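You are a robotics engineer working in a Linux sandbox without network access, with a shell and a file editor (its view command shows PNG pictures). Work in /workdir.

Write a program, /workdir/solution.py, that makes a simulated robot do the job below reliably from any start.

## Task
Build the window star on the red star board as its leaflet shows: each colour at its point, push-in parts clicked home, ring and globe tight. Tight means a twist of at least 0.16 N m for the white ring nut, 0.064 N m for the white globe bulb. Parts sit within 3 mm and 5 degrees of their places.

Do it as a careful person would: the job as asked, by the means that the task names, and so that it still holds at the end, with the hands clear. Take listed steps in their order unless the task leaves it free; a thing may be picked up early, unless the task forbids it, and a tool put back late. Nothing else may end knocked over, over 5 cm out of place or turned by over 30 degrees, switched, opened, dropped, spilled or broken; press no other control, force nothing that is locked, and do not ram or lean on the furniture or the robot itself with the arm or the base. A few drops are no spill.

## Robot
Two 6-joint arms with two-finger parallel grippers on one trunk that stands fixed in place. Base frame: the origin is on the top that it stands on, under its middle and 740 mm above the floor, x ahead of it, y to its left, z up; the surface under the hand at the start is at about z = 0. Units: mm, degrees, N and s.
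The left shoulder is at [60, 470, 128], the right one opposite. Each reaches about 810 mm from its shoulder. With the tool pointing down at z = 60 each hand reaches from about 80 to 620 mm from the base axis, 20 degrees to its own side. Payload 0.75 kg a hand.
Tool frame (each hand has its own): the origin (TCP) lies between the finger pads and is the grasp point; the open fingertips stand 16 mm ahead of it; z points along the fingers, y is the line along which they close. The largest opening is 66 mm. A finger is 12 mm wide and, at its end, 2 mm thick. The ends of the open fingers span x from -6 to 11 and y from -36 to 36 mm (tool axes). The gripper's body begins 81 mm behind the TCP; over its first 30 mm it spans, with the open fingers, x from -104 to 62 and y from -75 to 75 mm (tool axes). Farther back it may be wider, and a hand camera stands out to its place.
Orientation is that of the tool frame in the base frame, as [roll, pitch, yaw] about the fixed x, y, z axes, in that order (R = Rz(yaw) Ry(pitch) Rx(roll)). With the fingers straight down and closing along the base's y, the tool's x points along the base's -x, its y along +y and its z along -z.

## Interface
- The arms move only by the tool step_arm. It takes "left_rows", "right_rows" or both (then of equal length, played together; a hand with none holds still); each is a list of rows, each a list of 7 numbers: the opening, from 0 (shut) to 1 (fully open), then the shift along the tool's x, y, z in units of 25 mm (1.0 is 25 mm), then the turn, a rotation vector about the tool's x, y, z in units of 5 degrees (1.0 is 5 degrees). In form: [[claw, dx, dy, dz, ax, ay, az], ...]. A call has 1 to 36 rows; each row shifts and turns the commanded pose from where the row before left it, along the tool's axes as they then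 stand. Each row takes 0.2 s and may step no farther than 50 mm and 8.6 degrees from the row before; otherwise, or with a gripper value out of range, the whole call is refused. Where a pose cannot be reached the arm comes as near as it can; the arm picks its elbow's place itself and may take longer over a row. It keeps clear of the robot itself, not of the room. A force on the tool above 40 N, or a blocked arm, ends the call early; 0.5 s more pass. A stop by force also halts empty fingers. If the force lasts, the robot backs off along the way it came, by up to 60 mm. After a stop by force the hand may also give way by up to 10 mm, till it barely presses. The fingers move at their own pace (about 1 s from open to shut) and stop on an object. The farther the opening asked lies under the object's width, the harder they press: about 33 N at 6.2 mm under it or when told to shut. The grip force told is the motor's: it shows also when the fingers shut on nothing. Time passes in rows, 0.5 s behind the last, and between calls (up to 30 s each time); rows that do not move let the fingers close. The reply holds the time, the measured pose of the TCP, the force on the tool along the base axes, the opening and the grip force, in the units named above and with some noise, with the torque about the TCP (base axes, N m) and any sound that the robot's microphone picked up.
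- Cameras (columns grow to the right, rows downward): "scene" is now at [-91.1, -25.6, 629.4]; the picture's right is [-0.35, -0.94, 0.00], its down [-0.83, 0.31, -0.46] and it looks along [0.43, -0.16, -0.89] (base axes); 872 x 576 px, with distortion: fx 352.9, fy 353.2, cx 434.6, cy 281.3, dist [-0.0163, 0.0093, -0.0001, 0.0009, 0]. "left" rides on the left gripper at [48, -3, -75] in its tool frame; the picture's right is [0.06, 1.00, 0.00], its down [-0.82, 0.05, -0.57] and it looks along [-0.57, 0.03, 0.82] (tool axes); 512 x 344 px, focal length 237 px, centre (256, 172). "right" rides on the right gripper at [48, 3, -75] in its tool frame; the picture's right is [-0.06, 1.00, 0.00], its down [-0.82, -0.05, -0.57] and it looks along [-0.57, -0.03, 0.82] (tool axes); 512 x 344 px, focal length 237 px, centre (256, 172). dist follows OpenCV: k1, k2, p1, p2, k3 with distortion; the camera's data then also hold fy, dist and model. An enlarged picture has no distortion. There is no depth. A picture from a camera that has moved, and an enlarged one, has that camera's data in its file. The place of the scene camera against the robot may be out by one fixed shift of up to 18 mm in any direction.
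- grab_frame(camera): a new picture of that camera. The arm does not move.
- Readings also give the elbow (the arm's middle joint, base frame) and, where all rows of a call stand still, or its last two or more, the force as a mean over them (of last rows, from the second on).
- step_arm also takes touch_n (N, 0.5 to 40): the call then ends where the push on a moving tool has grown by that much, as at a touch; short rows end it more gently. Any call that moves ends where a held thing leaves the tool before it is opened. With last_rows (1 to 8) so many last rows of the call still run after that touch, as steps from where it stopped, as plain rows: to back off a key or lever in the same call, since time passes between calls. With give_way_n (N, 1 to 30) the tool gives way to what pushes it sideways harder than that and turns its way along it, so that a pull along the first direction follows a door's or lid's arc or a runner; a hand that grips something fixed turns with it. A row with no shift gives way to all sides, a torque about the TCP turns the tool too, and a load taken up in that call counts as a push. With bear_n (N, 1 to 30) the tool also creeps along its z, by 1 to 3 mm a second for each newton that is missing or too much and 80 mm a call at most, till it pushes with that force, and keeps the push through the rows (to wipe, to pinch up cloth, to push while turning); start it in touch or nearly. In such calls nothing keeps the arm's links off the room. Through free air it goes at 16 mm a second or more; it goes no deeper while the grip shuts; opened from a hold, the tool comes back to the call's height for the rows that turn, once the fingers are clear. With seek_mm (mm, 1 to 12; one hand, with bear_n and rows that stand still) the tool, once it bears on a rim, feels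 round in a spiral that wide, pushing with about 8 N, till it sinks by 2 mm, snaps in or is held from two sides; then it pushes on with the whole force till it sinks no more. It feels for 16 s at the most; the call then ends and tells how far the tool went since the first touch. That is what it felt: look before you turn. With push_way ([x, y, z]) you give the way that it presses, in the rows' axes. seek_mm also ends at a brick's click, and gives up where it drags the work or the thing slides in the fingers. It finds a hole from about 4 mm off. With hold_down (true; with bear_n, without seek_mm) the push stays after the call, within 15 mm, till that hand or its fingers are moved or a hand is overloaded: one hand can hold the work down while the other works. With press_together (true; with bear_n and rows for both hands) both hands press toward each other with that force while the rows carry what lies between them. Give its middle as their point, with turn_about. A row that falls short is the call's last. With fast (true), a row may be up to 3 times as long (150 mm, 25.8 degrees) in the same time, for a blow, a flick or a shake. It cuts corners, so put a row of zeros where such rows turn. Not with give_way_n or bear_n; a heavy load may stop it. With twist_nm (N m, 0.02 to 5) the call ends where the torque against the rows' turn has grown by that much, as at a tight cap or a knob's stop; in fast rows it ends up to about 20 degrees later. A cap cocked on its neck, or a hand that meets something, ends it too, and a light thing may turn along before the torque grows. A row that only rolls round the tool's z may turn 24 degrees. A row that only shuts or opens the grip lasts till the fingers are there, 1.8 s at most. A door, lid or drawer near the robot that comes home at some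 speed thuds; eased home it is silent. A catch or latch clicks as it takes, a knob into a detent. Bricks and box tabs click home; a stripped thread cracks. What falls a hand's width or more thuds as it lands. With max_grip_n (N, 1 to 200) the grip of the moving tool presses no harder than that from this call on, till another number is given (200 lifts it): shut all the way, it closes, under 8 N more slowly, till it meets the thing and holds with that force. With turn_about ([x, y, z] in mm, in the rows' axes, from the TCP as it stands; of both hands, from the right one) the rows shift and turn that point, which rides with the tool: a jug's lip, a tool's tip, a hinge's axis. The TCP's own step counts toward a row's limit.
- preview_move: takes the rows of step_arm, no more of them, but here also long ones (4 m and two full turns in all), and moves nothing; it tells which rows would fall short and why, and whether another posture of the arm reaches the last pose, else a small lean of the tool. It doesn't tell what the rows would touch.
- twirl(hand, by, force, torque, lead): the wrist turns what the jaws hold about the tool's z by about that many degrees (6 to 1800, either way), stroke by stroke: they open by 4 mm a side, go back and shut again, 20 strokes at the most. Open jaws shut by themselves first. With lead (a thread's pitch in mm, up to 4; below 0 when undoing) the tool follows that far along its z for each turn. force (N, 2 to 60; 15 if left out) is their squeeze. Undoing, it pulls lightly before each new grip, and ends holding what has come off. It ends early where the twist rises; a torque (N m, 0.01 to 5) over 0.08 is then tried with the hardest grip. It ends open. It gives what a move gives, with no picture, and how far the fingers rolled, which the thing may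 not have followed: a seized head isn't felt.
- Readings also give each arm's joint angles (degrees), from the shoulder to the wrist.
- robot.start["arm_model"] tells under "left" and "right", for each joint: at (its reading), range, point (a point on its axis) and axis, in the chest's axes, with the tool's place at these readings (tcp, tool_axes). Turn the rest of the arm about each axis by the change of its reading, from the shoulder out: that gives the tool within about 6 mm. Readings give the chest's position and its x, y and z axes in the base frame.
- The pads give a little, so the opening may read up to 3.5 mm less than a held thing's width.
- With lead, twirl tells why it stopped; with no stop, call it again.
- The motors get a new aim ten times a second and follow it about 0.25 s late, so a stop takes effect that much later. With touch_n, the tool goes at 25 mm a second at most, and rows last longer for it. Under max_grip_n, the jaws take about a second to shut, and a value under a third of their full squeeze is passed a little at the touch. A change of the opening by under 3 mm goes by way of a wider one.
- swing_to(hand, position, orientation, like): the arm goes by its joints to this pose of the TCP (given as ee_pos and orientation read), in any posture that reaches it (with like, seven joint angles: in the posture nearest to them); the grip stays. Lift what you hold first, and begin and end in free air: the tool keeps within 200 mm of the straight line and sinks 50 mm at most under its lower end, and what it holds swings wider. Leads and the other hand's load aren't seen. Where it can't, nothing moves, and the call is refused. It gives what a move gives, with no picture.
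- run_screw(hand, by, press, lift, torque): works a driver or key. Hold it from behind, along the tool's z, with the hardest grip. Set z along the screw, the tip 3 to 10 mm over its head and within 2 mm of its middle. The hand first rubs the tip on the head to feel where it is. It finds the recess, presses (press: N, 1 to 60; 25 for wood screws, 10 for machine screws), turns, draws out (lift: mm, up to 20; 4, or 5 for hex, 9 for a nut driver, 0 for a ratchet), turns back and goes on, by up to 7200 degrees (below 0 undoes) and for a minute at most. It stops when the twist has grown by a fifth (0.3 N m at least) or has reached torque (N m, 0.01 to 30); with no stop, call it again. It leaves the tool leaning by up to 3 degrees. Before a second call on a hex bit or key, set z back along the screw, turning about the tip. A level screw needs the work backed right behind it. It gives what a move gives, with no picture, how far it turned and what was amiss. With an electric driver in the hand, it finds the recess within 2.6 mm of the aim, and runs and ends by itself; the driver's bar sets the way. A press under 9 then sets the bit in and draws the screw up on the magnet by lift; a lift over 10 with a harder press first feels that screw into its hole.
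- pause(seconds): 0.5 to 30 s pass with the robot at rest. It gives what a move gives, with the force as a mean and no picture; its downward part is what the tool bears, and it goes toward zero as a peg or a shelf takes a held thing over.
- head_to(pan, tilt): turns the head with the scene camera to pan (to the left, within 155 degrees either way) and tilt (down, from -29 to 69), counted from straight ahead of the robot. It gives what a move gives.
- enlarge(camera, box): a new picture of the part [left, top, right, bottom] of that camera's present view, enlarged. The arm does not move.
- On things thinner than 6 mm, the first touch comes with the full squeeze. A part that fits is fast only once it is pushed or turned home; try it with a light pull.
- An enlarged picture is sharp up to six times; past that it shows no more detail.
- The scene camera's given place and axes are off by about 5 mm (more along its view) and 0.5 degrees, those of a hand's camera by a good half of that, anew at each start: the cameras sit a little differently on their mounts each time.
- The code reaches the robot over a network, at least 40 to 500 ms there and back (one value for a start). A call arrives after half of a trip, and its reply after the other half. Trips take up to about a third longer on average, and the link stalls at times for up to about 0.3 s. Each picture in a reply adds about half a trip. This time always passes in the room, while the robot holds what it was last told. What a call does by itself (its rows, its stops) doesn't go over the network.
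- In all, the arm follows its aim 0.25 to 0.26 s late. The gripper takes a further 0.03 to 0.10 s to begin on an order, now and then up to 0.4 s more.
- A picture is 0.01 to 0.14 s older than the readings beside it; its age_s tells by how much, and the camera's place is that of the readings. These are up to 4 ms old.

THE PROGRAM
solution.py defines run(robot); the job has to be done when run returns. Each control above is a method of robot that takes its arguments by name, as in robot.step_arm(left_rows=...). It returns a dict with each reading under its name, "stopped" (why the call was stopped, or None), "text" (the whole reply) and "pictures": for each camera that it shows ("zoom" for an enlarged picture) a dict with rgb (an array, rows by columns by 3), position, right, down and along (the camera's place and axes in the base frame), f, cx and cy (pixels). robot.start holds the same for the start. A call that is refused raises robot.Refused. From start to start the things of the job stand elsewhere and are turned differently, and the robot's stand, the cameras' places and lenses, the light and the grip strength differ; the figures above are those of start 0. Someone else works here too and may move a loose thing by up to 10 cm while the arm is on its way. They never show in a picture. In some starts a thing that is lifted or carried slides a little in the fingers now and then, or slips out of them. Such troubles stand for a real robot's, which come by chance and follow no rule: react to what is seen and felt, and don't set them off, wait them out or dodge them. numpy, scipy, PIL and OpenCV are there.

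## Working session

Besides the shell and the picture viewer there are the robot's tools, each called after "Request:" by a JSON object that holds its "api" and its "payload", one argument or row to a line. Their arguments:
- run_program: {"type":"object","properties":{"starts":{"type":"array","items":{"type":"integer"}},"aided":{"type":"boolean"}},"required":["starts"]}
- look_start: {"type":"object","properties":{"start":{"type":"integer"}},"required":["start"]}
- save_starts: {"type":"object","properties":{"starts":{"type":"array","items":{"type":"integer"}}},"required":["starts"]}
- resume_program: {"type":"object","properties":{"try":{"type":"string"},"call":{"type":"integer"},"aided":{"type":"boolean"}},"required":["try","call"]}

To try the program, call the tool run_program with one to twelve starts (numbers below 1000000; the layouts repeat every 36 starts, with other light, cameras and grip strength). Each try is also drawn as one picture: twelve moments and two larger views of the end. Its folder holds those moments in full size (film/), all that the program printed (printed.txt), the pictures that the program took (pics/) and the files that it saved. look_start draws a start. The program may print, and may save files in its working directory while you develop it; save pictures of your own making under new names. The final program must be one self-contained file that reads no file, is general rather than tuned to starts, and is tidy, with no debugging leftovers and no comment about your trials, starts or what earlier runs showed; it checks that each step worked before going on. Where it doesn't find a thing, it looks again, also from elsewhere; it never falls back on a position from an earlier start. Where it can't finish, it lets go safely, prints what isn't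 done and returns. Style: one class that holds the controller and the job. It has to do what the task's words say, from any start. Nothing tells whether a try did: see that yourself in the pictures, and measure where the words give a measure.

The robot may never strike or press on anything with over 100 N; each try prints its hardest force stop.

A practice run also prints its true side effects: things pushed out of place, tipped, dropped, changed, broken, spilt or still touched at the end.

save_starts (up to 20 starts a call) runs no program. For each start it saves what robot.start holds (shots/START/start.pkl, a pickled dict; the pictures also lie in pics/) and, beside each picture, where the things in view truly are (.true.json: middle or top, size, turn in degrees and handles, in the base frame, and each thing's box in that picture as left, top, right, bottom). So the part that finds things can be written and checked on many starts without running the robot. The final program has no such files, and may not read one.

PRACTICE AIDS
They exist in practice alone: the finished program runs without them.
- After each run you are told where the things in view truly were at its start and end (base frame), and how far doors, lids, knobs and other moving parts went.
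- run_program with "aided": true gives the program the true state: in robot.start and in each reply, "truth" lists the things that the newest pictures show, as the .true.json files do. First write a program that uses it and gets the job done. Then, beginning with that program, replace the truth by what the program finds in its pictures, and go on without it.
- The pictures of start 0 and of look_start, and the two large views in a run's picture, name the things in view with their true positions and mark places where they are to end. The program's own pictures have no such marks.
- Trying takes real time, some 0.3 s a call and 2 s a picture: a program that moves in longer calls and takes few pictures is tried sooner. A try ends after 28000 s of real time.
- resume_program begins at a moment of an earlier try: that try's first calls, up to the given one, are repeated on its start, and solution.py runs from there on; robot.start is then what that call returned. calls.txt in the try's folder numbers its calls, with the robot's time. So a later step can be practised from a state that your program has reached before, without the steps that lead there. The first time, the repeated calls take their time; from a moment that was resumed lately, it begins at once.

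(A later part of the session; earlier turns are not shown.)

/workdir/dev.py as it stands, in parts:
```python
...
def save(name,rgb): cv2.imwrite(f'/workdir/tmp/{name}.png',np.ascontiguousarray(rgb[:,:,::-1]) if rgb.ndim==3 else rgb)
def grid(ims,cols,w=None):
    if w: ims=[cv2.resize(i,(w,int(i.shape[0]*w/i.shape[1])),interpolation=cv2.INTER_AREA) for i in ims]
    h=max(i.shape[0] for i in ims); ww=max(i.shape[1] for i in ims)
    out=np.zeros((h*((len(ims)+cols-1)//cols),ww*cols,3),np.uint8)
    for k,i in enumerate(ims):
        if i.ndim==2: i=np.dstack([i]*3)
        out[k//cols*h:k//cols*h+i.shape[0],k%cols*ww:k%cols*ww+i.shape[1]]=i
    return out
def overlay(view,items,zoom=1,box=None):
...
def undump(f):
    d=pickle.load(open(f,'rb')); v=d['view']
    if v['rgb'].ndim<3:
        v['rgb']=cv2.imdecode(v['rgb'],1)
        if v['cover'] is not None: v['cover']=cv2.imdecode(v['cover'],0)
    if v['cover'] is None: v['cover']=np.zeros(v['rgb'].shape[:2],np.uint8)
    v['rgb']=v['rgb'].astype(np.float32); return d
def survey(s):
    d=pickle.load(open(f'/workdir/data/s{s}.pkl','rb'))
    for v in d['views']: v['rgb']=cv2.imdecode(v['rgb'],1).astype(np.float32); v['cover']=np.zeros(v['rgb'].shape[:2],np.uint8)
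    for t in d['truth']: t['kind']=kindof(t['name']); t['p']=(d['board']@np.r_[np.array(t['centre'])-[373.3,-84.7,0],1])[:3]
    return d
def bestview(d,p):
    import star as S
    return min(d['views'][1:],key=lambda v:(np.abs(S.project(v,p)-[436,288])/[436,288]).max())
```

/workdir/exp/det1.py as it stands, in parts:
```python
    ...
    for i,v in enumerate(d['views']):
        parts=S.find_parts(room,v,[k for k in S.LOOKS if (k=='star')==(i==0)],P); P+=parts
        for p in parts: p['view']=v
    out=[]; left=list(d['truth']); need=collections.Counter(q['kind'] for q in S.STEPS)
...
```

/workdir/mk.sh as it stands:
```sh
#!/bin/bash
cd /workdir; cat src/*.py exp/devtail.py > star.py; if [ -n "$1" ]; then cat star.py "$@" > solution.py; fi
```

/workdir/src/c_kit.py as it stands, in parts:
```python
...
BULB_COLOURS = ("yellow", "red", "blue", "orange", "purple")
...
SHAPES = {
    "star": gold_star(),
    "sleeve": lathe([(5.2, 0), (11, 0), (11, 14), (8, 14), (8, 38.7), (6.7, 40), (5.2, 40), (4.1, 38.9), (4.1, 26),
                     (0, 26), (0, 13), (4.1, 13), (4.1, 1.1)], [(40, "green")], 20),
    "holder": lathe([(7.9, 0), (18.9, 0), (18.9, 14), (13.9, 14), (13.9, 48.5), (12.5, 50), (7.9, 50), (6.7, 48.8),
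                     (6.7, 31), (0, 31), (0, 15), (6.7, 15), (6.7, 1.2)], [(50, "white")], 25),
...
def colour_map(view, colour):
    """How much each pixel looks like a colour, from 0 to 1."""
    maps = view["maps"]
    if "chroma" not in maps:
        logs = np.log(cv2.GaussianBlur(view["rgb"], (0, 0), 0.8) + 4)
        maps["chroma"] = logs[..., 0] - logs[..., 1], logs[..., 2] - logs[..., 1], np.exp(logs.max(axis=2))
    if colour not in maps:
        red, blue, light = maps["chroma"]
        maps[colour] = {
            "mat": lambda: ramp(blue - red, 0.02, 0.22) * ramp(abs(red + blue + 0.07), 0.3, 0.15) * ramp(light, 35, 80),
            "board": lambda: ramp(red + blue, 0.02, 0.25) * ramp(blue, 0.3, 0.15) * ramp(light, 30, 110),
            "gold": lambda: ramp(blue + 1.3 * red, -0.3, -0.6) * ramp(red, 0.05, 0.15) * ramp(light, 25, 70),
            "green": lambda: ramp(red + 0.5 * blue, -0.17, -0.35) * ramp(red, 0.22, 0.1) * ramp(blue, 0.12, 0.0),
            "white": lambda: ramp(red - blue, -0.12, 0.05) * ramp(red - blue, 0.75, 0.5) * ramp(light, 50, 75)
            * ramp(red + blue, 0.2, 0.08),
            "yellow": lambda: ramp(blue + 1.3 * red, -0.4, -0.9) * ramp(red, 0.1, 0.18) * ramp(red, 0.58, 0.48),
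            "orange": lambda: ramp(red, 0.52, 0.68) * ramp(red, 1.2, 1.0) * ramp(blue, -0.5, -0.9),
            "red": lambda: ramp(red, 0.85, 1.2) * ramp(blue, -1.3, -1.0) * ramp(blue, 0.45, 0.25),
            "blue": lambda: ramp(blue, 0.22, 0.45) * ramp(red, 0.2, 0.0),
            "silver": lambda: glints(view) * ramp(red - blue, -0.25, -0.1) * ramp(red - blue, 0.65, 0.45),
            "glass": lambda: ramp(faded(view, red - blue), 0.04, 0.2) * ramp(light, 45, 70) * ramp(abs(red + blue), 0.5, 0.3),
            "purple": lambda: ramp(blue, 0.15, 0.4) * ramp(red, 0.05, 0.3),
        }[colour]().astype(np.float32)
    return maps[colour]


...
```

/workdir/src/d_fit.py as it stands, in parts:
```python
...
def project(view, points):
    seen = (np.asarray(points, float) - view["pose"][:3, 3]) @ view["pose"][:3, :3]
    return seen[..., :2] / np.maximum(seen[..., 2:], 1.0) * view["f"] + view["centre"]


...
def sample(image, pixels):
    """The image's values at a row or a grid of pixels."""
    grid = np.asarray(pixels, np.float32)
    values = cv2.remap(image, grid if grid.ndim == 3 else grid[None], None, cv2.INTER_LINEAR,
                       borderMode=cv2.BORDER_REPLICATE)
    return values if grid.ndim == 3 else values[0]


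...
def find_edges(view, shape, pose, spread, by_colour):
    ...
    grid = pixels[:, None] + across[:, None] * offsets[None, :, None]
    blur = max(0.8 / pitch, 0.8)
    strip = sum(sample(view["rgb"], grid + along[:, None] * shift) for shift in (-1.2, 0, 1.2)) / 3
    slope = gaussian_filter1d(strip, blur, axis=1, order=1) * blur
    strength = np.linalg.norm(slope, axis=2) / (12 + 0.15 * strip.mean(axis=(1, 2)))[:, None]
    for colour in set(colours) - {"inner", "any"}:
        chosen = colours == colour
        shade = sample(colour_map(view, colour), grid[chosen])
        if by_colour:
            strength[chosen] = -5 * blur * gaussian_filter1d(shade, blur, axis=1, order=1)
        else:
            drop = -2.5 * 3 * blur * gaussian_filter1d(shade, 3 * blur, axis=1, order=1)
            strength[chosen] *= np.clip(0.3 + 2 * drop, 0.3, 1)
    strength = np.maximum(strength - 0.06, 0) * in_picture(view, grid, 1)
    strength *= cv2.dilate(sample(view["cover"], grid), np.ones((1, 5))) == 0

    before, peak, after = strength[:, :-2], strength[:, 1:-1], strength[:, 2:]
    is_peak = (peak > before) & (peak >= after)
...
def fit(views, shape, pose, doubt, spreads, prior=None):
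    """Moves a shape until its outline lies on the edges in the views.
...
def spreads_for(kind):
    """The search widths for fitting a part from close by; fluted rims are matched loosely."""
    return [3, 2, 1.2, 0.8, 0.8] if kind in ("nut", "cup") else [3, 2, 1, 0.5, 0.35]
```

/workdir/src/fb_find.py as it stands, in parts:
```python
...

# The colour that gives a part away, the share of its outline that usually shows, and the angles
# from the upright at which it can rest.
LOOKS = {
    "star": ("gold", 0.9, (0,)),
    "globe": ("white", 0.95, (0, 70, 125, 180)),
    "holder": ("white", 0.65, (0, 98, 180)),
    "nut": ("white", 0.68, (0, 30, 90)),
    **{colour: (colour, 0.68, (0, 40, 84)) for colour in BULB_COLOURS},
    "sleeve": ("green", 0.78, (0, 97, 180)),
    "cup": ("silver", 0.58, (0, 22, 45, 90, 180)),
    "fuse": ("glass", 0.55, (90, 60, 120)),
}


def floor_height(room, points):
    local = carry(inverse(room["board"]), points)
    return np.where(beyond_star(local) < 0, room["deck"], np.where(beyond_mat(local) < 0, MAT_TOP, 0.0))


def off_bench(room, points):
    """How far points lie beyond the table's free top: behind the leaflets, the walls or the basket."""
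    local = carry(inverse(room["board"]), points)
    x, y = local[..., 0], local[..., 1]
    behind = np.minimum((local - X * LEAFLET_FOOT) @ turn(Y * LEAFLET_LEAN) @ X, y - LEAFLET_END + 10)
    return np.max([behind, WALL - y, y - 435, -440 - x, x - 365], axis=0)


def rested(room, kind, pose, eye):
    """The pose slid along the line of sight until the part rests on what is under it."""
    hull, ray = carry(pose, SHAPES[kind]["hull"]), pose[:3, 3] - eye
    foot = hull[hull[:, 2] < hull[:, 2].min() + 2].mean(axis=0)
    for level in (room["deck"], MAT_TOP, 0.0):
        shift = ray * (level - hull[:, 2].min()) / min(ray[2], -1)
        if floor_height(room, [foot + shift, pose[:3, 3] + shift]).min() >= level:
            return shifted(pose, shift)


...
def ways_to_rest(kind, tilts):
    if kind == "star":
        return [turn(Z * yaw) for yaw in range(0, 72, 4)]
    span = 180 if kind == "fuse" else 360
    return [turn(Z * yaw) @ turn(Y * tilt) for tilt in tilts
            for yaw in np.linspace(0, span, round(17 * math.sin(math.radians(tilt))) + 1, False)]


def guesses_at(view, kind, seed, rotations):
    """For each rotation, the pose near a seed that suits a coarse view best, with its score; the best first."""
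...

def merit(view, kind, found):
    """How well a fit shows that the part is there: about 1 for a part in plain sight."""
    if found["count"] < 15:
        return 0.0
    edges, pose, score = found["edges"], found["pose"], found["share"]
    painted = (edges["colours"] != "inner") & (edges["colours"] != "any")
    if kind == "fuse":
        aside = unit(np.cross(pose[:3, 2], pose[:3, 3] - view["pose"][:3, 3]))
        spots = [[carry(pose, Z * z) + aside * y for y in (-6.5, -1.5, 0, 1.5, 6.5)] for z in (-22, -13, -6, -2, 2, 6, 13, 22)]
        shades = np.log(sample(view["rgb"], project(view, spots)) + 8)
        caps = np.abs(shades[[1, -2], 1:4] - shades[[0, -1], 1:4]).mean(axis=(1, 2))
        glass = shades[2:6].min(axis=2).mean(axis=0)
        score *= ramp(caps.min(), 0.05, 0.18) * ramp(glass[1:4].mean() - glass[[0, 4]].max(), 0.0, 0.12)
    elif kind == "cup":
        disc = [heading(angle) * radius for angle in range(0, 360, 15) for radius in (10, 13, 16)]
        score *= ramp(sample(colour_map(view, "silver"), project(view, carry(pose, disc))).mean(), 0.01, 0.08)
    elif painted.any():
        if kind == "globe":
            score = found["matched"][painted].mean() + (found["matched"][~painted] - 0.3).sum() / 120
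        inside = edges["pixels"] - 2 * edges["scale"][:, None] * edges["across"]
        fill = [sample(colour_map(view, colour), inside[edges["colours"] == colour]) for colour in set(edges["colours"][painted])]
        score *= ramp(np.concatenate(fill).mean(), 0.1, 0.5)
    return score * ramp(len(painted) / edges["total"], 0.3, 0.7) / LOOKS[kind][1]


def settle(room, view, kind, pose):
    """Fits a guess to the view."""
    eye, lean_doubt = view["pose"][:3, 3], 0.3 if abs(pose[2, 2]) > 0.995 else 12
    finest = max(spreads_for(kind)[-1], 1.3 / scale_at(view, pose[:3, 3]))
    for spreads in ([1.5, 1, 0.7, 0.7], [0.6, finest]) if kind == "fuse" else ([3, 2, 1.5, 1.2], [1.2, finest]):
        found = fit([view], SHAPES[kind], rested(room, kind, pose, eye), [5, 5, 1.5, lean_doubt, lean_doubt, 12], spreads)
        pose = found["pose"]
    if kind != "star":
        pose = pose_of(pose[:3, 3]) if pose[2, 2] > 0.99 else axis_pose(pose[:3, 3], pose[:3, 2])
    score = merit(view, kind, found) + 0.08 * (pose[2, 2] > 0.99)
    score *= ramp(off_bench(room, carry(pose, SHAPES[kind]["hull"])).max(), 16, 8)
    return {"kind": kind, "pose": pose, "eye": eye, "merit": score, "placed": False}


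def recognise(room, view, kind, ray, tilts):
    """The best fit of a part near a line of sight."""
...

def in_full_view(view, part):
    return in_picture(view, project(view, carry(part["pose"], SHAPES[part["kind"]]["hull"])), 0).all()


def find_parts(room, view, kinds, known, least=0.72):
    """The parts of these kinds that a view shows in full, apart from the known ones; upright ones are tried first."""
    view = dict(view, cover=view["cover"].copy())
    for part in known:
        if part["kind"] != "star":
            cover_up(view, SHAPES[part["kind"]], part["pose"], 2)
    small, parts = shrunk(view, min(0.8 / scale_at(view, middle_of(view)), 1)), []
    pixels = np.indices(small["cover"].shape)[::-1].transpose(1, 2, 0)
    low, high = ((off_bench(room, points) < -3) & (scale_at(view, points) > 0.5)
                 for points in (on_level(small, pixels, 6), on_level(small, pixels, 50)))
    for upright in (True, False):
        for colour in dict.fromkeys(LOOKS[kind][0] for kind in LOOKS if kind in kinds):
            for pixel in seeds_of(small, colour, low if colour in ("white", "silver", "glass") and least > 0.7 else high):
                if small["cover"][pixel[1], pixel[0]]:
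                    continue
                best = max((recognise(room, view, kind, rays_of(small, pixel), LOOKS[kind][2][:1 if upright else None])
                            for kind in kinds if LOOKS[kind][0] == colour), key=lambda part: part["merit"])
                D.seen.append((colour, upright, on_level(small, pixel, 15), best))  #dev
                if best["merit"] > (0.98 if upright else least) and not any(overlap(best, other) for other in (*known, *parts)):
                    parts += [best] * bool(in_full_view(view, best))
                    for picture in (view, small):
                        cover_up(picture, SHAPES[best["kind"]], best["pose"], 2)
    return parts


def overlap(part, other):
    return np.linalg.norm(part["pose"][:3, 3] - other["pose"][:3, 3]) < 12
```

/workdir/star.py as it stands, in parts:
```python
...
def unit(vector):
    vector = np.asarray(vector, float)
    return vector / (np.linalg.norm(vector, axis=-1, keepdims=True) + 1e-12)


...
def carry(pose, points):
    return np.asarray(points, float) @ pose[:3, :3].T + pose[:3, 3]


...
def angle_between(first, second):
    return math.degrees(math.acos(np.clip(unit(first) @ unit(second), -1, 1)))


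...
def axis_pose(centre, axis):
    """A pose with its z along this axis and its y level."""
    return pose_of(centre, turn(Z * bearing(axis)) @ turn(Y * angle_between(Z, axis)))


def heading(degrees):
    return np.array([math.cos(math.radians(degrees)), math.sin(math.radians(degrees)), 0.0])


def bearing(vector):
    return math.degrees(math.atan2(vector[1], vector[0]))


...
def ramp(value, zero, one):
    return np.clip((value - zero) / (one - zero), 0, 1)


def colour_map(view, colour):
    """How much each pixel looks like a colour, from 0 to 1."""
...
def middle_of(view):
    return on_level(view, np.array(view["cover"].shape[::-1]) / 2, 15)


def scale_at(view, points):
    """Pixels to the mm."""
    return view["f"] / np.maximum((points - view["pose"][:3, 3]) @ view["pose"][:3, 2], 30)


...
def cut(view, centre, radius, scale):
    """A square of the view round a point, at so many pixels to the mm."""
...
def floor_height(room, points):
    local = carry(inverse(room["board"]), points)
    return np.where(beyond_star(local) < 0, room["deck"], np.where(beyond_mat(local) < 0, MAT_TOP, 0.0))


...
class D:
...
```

View /workdir/tmp/a.png

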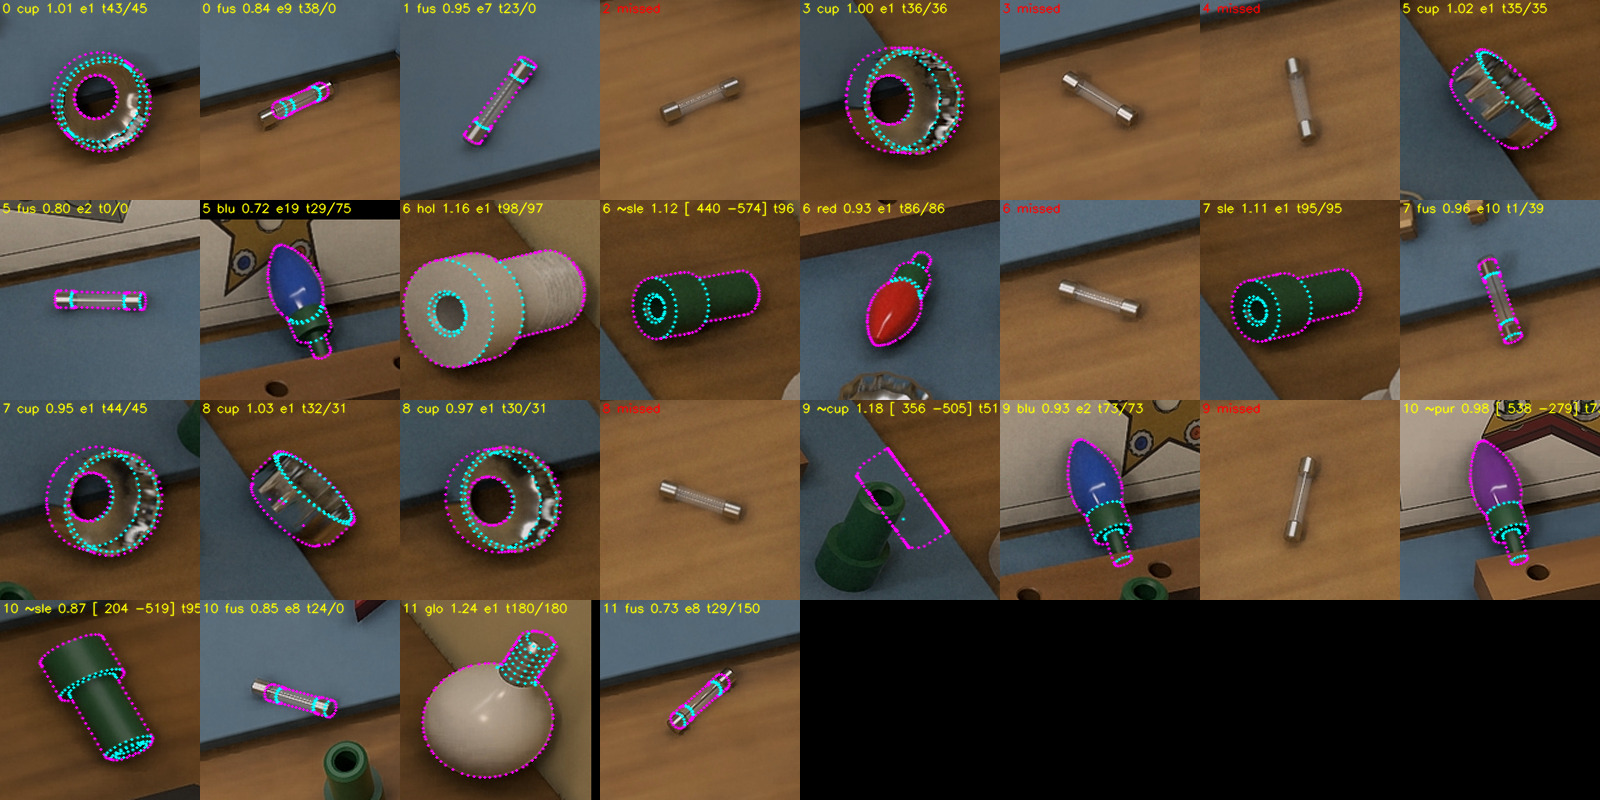

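```bash
cd /workdir; cat > /tmp/f.py <<'E'
import sys; sys.path[:0]=['/workdir']
from dev import *
import star as S
def odd(view):
    logs=np.log(cv2.GaussianBlur(view['rgb'],(0,0),0.8)+8)
    size=2*round(10*S.scale_at(view,S.middle_of(view)))+3
    around=cv2.medianBlur(np.clip((logs-2)*70,0,255).astype(np.uint8),min(size,255))/70+2.007
    d=logs-around; m=d.mean(axis=2)
    return S.ramp(np.abs(d[...,0]-d[...,2])+np.maximum(m,0)*.7+np.maximum(-m-.2,0),.05,.17)
ims=[]
V=[]
for s in range(12):
    d=survey(s); p=[t for t in d['truth'] if t['kind']=='fuse'][0]['p']
    V.append(S.cut(bestview(d,p),p,30,2.5))
for f in glob.glob('runs/*/v*look_fuse.pkl')[:4]:
    d=undump(f); V.append(S.cut(d['view'],d['pose'][:3,3],30,2.5))
for v in V:
    ims.append(np.vstack([cv2.resize(np.clip(x,0,255).astype(np.uint8),(110,110)) for x in (v['rgb'],np.dstack([S.colour_map(v,'glass')*255]*3),np.dstack([odd(v)*255]*3))]))
save('a',grid(ims,16))
E
python /tmp/f.py; ls runs/*/v*fuse.pkl
```

```text
runs/010_start2/v0021_look_fuse.pkl
runs/010_start2/v0033_held_fuse.pkl
runs/010_start2/v0040_above_fuse.pkl
runs/010_start2/v0050_held_fuse.pkl
runs/010_start2/v0051_in_fuse.pkl
runs/010_start2/v0055_after_fuse.pkl
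runs/015_start2/v0018_look_fuse.pkl
runs/015_start2/v0031_held_fuse.pkl
```

View /workdir/tmp/a.png

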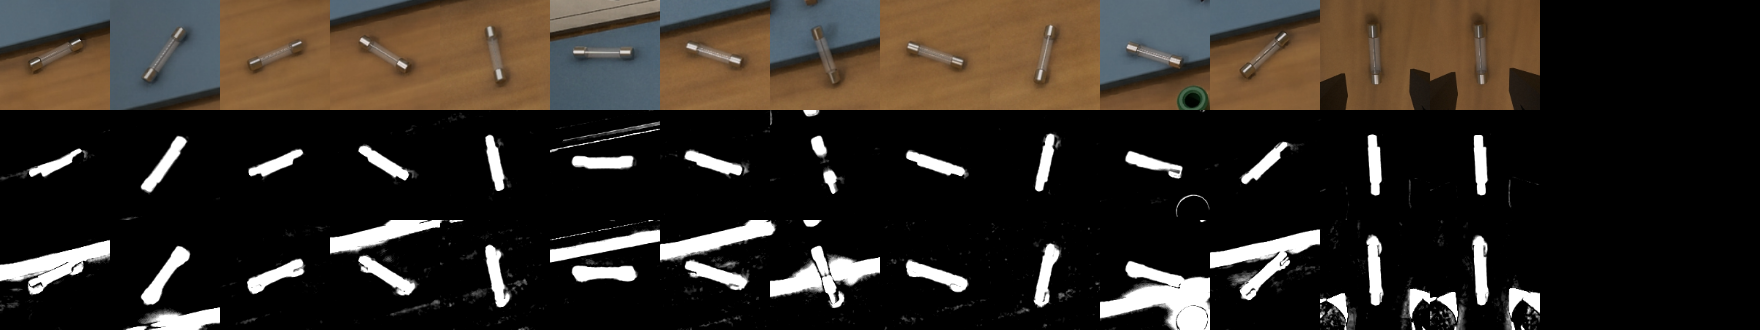

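```bash
cd /workdir; python - <<'E'
p='/workdir/src/d_fit.py'; s=open(p).read()
s=s.replace("        if by_colour:\n","        if by_colour or colour == \"glass\":\n")
open(p,'w').write(s)
p='/workdir/src/fb_find.py'; s=open(p).read()
a=s.index('# The colour that gives'); b=s.index('def floor_height')
s=s[:a]+'''# The colour that gives a part away, the share of its outline that usually shows, and the angles
# from the upright at which it rests by itself and at which it may lean on something.
LOOKS = {
    "star": ("gold", 0.9, (0,), ()),
    "globe": ("white", 0.95, (0, 70, 180), (35, 125)),
    "holder": ("white", 0.65, (0, 98, 180), (75,)),
    "nut": ("white", 0.68, (0,), (30, 55, 90)),
    **{colour: (colour, 0.66, (0, 86), (45, 72, 100)) for colour in BULB_COLOURS},
    "sleeve": ("green", 0.78, (0, 96, 180), (70, 120)),
    "cup": ("silver", 0.58, (0, 180), (22, 45, 90, 150)),
    "fuse": ("glass", 0.7, (90,), (55, 125)),
}


'''+s[b:]
a=s.index('def merit'); b=s.index('def in_full_view')
s=s[:a]+'''def merit(view, kind, found):
    """How well a fit shows that the part is there: about 1 for a part in plain sight."""
    if found["count"] < 15:
        return 0.0
    edges, matched = found["edges"], found["matched"]
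    painted = (edges["colours"] != "inner") & (edges["colours"] != "any")
    sides = np.round(np.arctan2(*edges["across"].T) * 6 / math.tau).astype(int) % 6
    score = np.average(matched, weights=1 / (np.bincount(sides)[sides] + 8))

    def fill(depth):
        inside = edges["pixels"] - depth * edges["scale"][:, None] * edges["across"]
        return sum(sample(colour_map(view, colour), inside[edges["colours"] == colour]).sum()
                   for colour in set(edges["colours"][painted])) / max(painted.sum(), 1)

    if kind == "fuse":
        score = ramp(fill(1.7) - 2 * fill(-2.5), 0.1, 0.9) * (0.6 + 0.4 * score) * ramp(score, 0.15, 0.4)
    elif kind == "cup":
        disc = [heading(angle) * radius for angle in range(0, 360, 15) for radius in (10, 13, 16)]
        score *= ramp(sample(colour_map(view, "silver"), project(view, carry(found["pose"], disc))).mean(), 0.01, 0.08)
    elif kind == "globe":
        score = (matched[painted].sum() / max(painted.sum(), 1) + (matched[~painted] - 0.3).sum() / 120) * ramp(fill(2), 0.1, 0.5)
    else:
        score *= ramp(fill(2), 0.1, 0.5)
    return score * ramp(len(painted) / edges["total"], 0.3, 0.7) / LOOKS[kind][1]


def settle(room, view, kind, pose):
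    """Fits a guess to the view."""
    eye, tilt = view["pose"][:3, 3], angle_between(Z, pose[:3, 2])
    lean_doubt = 12 if round(tilt) in LOOKS[kind][3] else 0.3 if abs(pose[2, 2]) > 0.995 or kind == "fuse" else 5
    finest = max(spreads_for(kind)[-1], 1.3 / scale_at(view, pose[:3, 3]))
    for spreads in ([3, 2, 1.5, 1.2], [1.2, finest]):
        found = fit([view], SHAPES[kind], rested(room, kind, pose, eye), [5, 5, 1.5, lean_doubt, lean_doubt, 12], spreads)
        pose = found["pose"]
    tilt = angle_between(Z, pose[:3, 2])
    if kind != "star":
        pose = axis_pose(pose[:3, 3], Z if tilt < 8 else -Z if tilt > 172 else pose[:3, 2])
    score = merit(view, kind, found) + 0.08 * any(abs(tilt - rest) < 8 for rest in LOOKS[kind][2])
    score *= ramp(off_bench(room, carry(pose, SHAPES[kind]["hull"])).max(), 16, 8)
    return {"kind": kind, "pose": pose, "eye": eye, "merit": score, "placed": False}


def recognise(room, view, kind, ray, tilts):
    """The best fit of a part near a line of sight."""
    eye, reach = view["pose"][:3, 3], {"star": 190, "fuse": 44}.get(kind, 62)
    seed = eye + ray * (8 + 0.8 * SHAPES[kind]["high"] * (kind != "fuse") - eye[2]) / min(ray[2], -0.1)
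    guesses = guesses_at(cut(view, seed, reach, 62 / reach), kind, seed, ways_to_rest(kind, tilts))
    fine, best = cut(view, seed, reach, min(scale_at(view, seed), 2.5)), {"merit": 0.0}
    for rank, (score, pose) in enumerate(guesses):
        if score < max(0.25, guesses[0][0] - 0.15) or best["merit"] > 1.05:
            break
        if rank < (2 if best["merit"] < 0.45 else 8 if best["merit"] < 0.9 else 4) or pose[2, 2] > 0.99 and kind != "star":
            best = max(best, settle(room, fine, kind, pose), key=lambda part: part["merit"])
    return best


'''+s[b:]
s=s.replace("LOOKS[kind][2][:1 if upright else None])","(LOOKS[kind][2] + LOOKS[kind][3])[:1 if upright else None])")
open(p,'w').write(s)
p='/workdir/exp/det1.py'; s=open(p).read()
s=s.replace("""        parts=S.find_parts(room,v,[k for k in S.LOOKS if (k=='star')==(i==0)],P); P+=parts
""","""        sure=[p for p in P if p['merit']>.9]; need=collections.Counter(q['kind'] for q in S.STEPS)-collections.Counter(q['kind'] for q in sure)
        parts=S.find_parts(room,v,[k for k in need if (k=='star')==(i==0)],sure); P=sorted(P+parts,key=lambda p:-p['merit']); P=[p for j,p in enumerate(P) if not any(S.overlap(p,q) for q in P[:j])]
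""")
open(p,'w').write(s)
E
./mk.sh; python exp/det1.py 0 1 2 3 4 5 6 7 8 9 10 11
```

```text
0 5.7s {'whi': 6, 'gla': 14, 'sil': 6} 20 ~fus 1.05 [525 -88] t39; cup 0.99 e1 t43/45 MISSED [('fuse', [229.0, -128.0, 3.0])] Counter()
1 6.3s {'whi': 3, 'ora': 1, 'gre': 1, 'sil': 10, 'gla': 16, 'pur': 1} 20 ~fus 1.04 [509 -82] t45 MISSED [('fuse', [262.0, 178.0, 14.0])] Counter()
2 5.8s {'whi': 3, 'ora': 1, 'gre': 1, 'sil': 8, 'gla': 16, 'red': 1} 21 ~fus 0.98 [511 -88] t42; ?fus 0.80 [ 236 -531] t46 MISSED [('fuse', [184.0, -161.0, 3.0])] Counter()
3 4.6s {'whi': 3, 'gla': 15, 'sil': 5, 'gre': 1} 20 cup 0.95 e1 t36/36; ~fus 0.92 [515 -80] t40 MISSED [('fuse', [213.0, 25.0, 3.0])] Counter()
4 4.9s {'whi': 1, 'yel': 1, 'gre': 2, 'sil': 4, 'gla': 16, 'pur': 1, 'red': 1} 20 ~fus 1.09 [520 -78] t44 MISSED [('fuse', [197.0, 5.0, 3.0])] Counter()
5 8.9s {'whi': 4, 'blu': 2, 'pur': 1, 'gre': 3, 'sil': 6, 'gla': 36, 'red': 1} 20 fus 1.25 e2 t0/0; ?fus 1.03 [527 -85] t40; cup 0.93 e1 t35/35 MISSED [('blue', [532.0, -447.0, 22.0])] Counter({'blue': 1})
6 5.8s {'whi': 3, 'red': 1, 'gre': 2, 'sil': 3, 'gla': 17} 20 hol 1.23 e1 t98/97; ~sle 1.20 [ 440 -574] t96; ~fus 1.09 [522 -81] t45; red 1.04 e1 t87/86 MISSED [('fuse', [217.0, -1.0, 3.0])] Counter()
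7 9.8s {'whi': 17, 'gre': 3, 'sil': 14, 'gla': 16} 20 sle 1.20 e1 t95/95; ~fus 0.95 [500 -96] t41; cup 0.93 e1 t44/45 MISSED [('fuse', [234.0, 78.0, 12.0])] Counter()
8 7.0s {'whi': 10, 'ora': 1, 'gre': 1, 'sil': 9, 'gla': 16, 'blu': 1, 'red': 1} 20 cup 1.00 e1 t32/31; ~fus 0.94 [516 -77] t41; cup 0.93 e1 t30/31 MISSED [('fuse', [184.0, -133.0, 3.0])] Counter()
9 4.7s {'whi': 2, 'blu': 2, 'pur': 1, 'gre': 2, 'sil': 7, 'gla': 14} 20 blu 1.00 e2 t73/73; ~fus 0.94 [508 -81] t41 MISSED [('fuse', [178.0, -58.0, 3.0])] Counter()
10 6.7s {'whi': 4, 'gre': 6, 'sil': 5, 'gla': 20, 'red': 1, 'pur': 1} 19 ~sle 0.97 [ 204 -519] t95; ~fus 0.96 [523 -99] t41 MISSED [('fuse', [245.0, 19.0, 14.0])] Counter({'purple': 1})
11 4.0s {'whi': 4, 'sil': 4, 'gla': 3} 20 ~fus 1.11 [ 520 -476] t39; glo 1.07 e17 t71/180 MISSED [('fuse', [222.0, -39.0, 3.0])] Counter()
holder [1.07 1.22 1.24 1.3 ]; globe [0.89 1.04 1.21 1.31]; yellow [0.97 1.04 1.13 1.17]; star [1.15 1.15 1.16 1.16]; sleeve [0.91 1.06 1.09 1.22]; nut [0.98 1.01 1.04 1.1 ]; red [0.98 1.01 1.06 1.17]; cup [0.92 0.97 1.06 1.16]; orange [0.91 0.96 1.02 1.08]; fuse [0.92 0.94 1.01 1.25]; purple [1.   1.   1.03 1.15]; blue [0.92 0.98 1.   1.06]; 
```

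View /workdir/tmp/a.png

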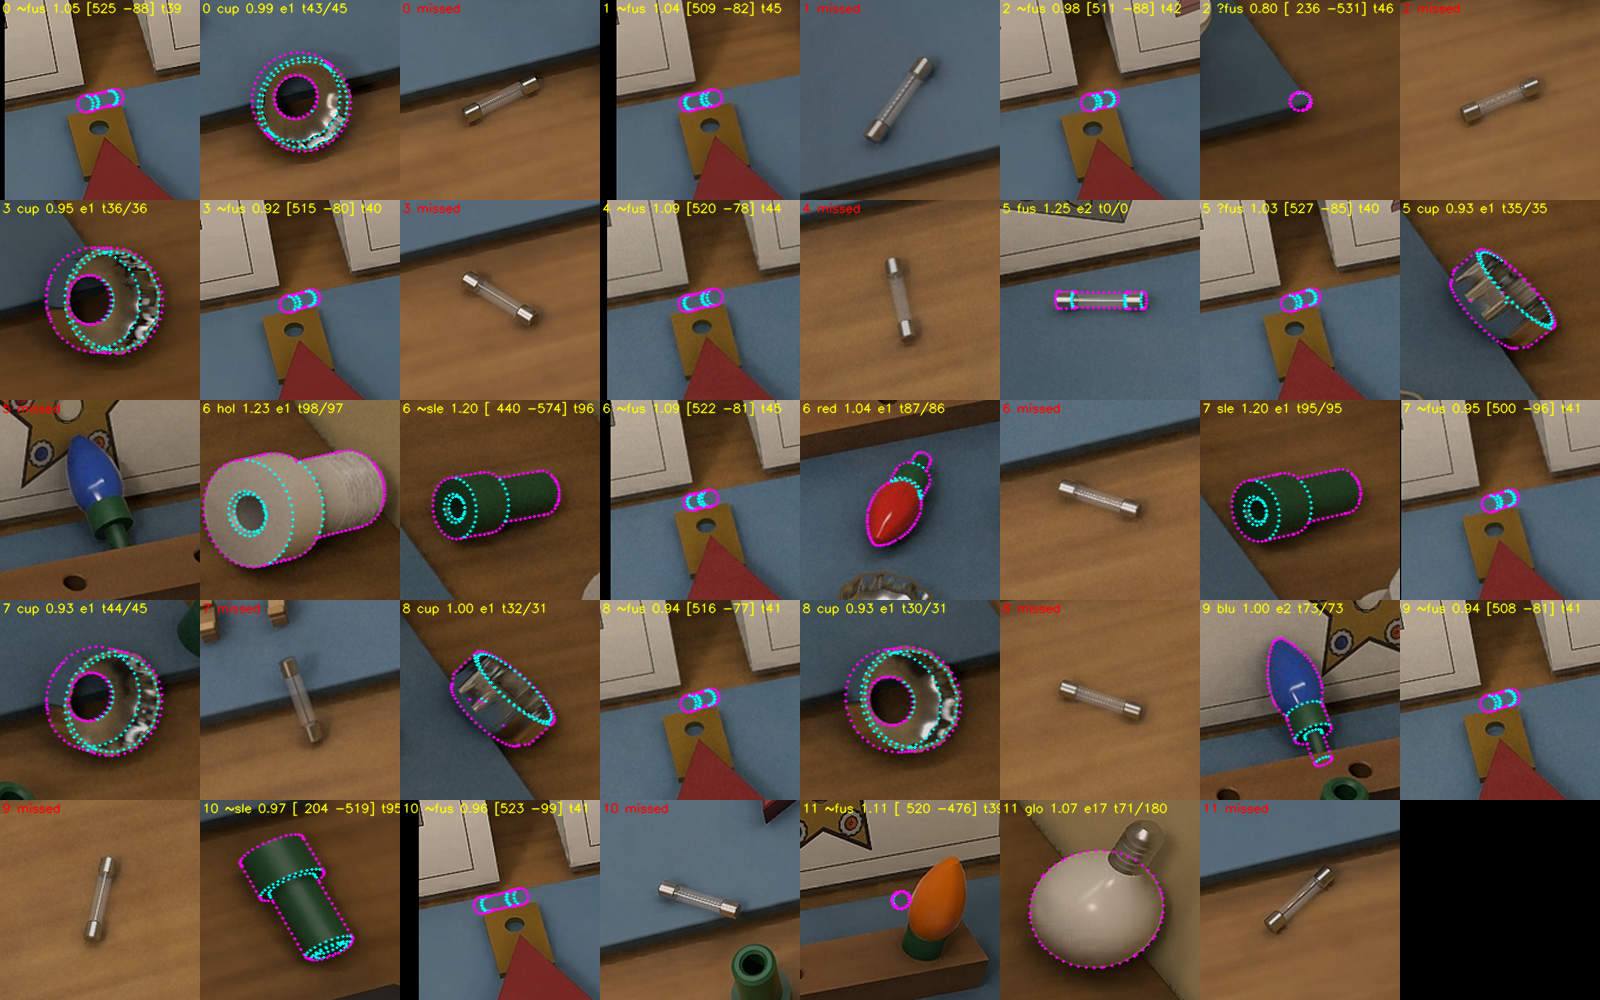

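```bash
cd /workdir; python - <<'E'
p='/workdir/src/c_kit.py'; s=open(p).read()
s=s.replace('''ramp(light, 45, 70) * ramp(abs(red + blue), 0.5, 0.3),''','''ramp(light, 45, 70) * ramp(abs(red + blue), 0.5, 0.3)
            * ramp(red - blue, -0.25, -0.15),''')
open(p,'w').write(s)
p='/workdir/src/fb_find.py'; s=open(p).read()
s=s.replace('"globe": ("white", 0.95','"globe": ("white", 1.1').replace('"fuse": ("glass", 0.7','"fuse": ("glass", 0.75')
s=s.replace('''    score *= ramp(off_bench(room, carry(pose, SHAPES[kind]["hull"])).max(), 16, 8)
''','''    hull = carry(pose, SHAPES[kind]["hull"])
    score *= ramp(off_bench(room, hull).max(), 16, 8)
    if kind == "fuse" and abs(tilt - 90) > 8:
        score *= 0.9 if np.ptp(floor_height(room, hull)) and abs(tilt - 90) < 48 else 0.5
''')
open(p,'w').write(s)
E
./mk.sh; cat > /tmp/f.py <<'E'
import sys; sys.path[:0]=['/workdir']
from dev import *
import star as S
ims=[]
for s,k,p in ((5,'blue',None),(10,'purple',np.array([538,-279,22.]))):
    d=survey(s); room=dict(board=d['board'],deck=23)
    if p is None: p=[t for t in d['truth'] if t['kind']==k][0]['p']
    v=bestview(d,p); S.D.seen.clear(); S.find_parts(room,v,[k],[])
    for c,u,seed,b in S.D.seen:
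        print(s,u,seed,b['merit'])
        if not u and np.linalg.norm(seed-p)<50:
            eye=v['pose'][:3,3]; ray=S.unit(seed-eye); sd=eye+ray*(29.6-eye[2])/ray[2]
            g=S.guesses_at(S.cut(v,sd,62,1),k,sd,S.ways_to_rest(k,(0,86,45,72,100))); fine=S.cut(v,sd,62,2)
            for sc,pose in g[:6]:
                q=S.settle(room,fine,k,pose); print('  ',round(sc,2),round(S.angle_between(S.Z,pose[:3,2])),round(S.bearing(pose[:3,2])),'->',round(S.angle_between(S.Z,q['pose'][:3,2])),round(q['merit'],2),q['pose'][:3,3]-p,S.off_bench(room,S.carry(q['pose'],S.SHAPES[k]['hull'])).max().round(1))
                ims.append(overlay(v,[(S.SHAPES[k],pose,(255,255,0)),(S.SHAPES[k],q['pose'])],box=(p,40,200)))
save('a',grid(ims,6))
E
python /tmp/f.py
```

```text
5 True [ 565.   -450.55   15.  ] 0.24475132976586805
5 False [ 565.   -450.55   15.  ] 0.4766379315108347
   0.98 72 0 -> 73 0.28 [ 13.2   -8.53 -10.53] 13.7
   0.92 45 138 -> 34 0.43 [-2.1   5.15 13.27] -13.8
   0.91 86 0 -> 73 0.28 [ 13.22  -8.54 -10.55] 13.7
   0.83 100 -20 -> 91 0.0 [ 21.34 -11.18 -12.65] 26.0
   0.8 45 28 -> 39 0.45 [-15.13   7.92  12.78] -32.1
   0.76 72 148 -> 74 0.0 [ 29.77 -12.18 -11.6 ] 35.0
10 True [ 558.28 -283.87   15.  ] 0.449704632375212
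10 False [ 558.28 -283.87   15.  ] 0.33817652563609074
   1.01 72 0 -> 71 0.33 [ 12.2   -4.55 -10.56] 13.2
   0.98 45 166 -> 37 0.2 [10.73 -0.34 -0.11] 13.2
   0.92 86 0 -> 73 0.98 [0.58 0.18 0.94] -2.2
   0.86 100 0 -> 90 0.0 [ 20.64  -5.84 -12.71] 26.4
   0.82 45 138 -> 22 0.36 [-5.42  5.34 15.07] -13.7
   0.79 72 169 -> 75 0.0 [ 29.65  -6.66 -11.31] 36.2
```

View /workdir/tmp/a.png

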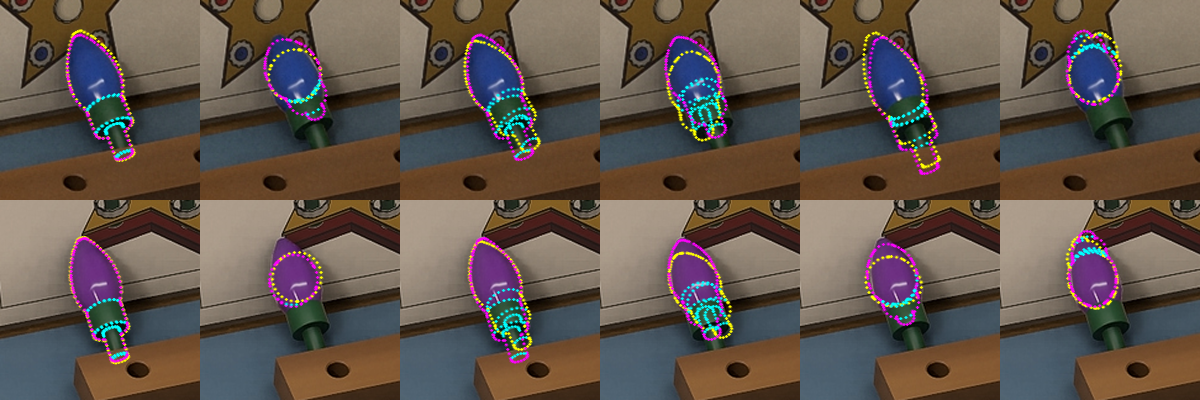

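```bash
cd /workdir; sed -i 's/if floor_height(room, \[foot + shift, pose\[:3, 3\] + shift\]).min() >= level:/if floor_height(room, foot + shift) >= level:/' src/fb_find.py; ./mk.sh;  python exp/det1.py 0 1 2 3 4 5 6 7 8 9 10 11
```

```text
0 7.7s {'whi': 6, 'gla': 32, 'sil': 6} 19 cup 0.99 e1 t43/45 MISSED [('fuse', [229.0, -128.0, 3.0])] Counter({'fuse': 1})
1 8.4s {'whi': 3, 'ora': 1, 'gre': 1, 'sil': 10, 'gla': 40, 'pur': 1} 20 fus 1.01 e1 t0/0 MISSED [] Counter()
2 8.0s {'whi': 3, 'ora': 1, 'gre': 1, 'sil': 8, 'gla': 34, 'red': 1} 19  MISSED [('fuse', [184.0, -161.0, 3.0])] Counter({'fuse': 1})
3 8.0s {'whi': 9, 'gla': 30, 'sil': 5, 'gre': 1} 20 fus 1.01 e0 t0/60; cup 0.95 e1 t36/36; glo 0.79 e7 t26/0 MISSED [] Counter()
4 6.3s {'whi': 1, 'yel': 1, 'gre': 2, 'sil': 4, 'pur': 1, 'red': 1, 'gla': 27} 20 fus 0.97 e0 t0/0 MISSED [] Counter()
5 8.3s {'whi': 4, 'blu': 1, 'pur': 1, 'sil': 5, 'gla': 35, 'gre': 1, 'red': 1} 20 fus 1.19 e2 t0/0; blu 1.03 e3 t75/75; cup 0.93 e1 t35/35 MISSED [] Counter()
6 8.0s {'whi': 4, 'red': 1, 'gre': 2, 'sil': 3, 'gla': 38} 19 hol 1.23 e1 t98/97; ~sle 1.20 [ 440 -574] t96; red 1.04 e1 t87/86 MISSED [('fuse', [217.0, -1.0, 3.0])] Counter({'fuse': 1})
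7 11.6s {'whi': 16, 'gre': 3, 'sil': 14, 'gla': 34} 20 sle 1.20 e1 t95/95; cup 0.93 e1 t44/45; fus 0.93 e10 t0/39 MISSED [] Counter()
8 9.5s {'whi': 10, 'ora': 1, 'gre': 1, 'sil': 9, 'gla': 36, 'blu': 1, 'red': 1} 19 cup 1.00 e1 t32/31; cup 0.93 e1 t30/31 MISSED [('fuse', [184.0, -133.0, 3.0])] Counter({'fuse': 1})
9 4.1s {'whi': 1, 'blu': 1, 'pur': 1, 'gre': 1, 'sil': 5, 'gla': 14} 20 fus 0.99 e1 t0/0; blu 0.98 e3 t73/73 MISSED [] Counter()
10 7.7s {'whi': 4, 'gre': 5, 'sil': 4, 'gla': 30, 'red': 1, 'pur': 1} 20 fus 1.03 e1 t0/0; ~pur 1.01 [ 538 -279] t73; ~sle 0.97 [ 204 -519] t95 MISSED [] Counter()
11 7.5s {'whi': 4, 'sil': 4, 'gla': 35} 19 glo 1.15 e1 t180/180 MISSED [('fuse', [222.0, -39.0, 3.0])] Counter({'fuse': 1})
holder [1.07 1.22 1.24 1.3 ]; yellow [0.97 1.04 1.13 1.17]; star [1.15 1.15 1.16 1.16]; sleeve [0.91 1.06 1.09 1.22]; globe [0.78 0.81 1.07 1.15]; nut [0.98 1.01 1.04 1.1 ]; red [0.98 1.01 1.06 1.17]; cup [0.92 0.97 1.06 1.16]; orange [0.91 0.96 1.02 1.08]; purple [1.   1.   1.02 1.15]; blue [0.92 0.98 1.   1.06]; fuse [0.93 0.95 1.01 1.19]; 
```

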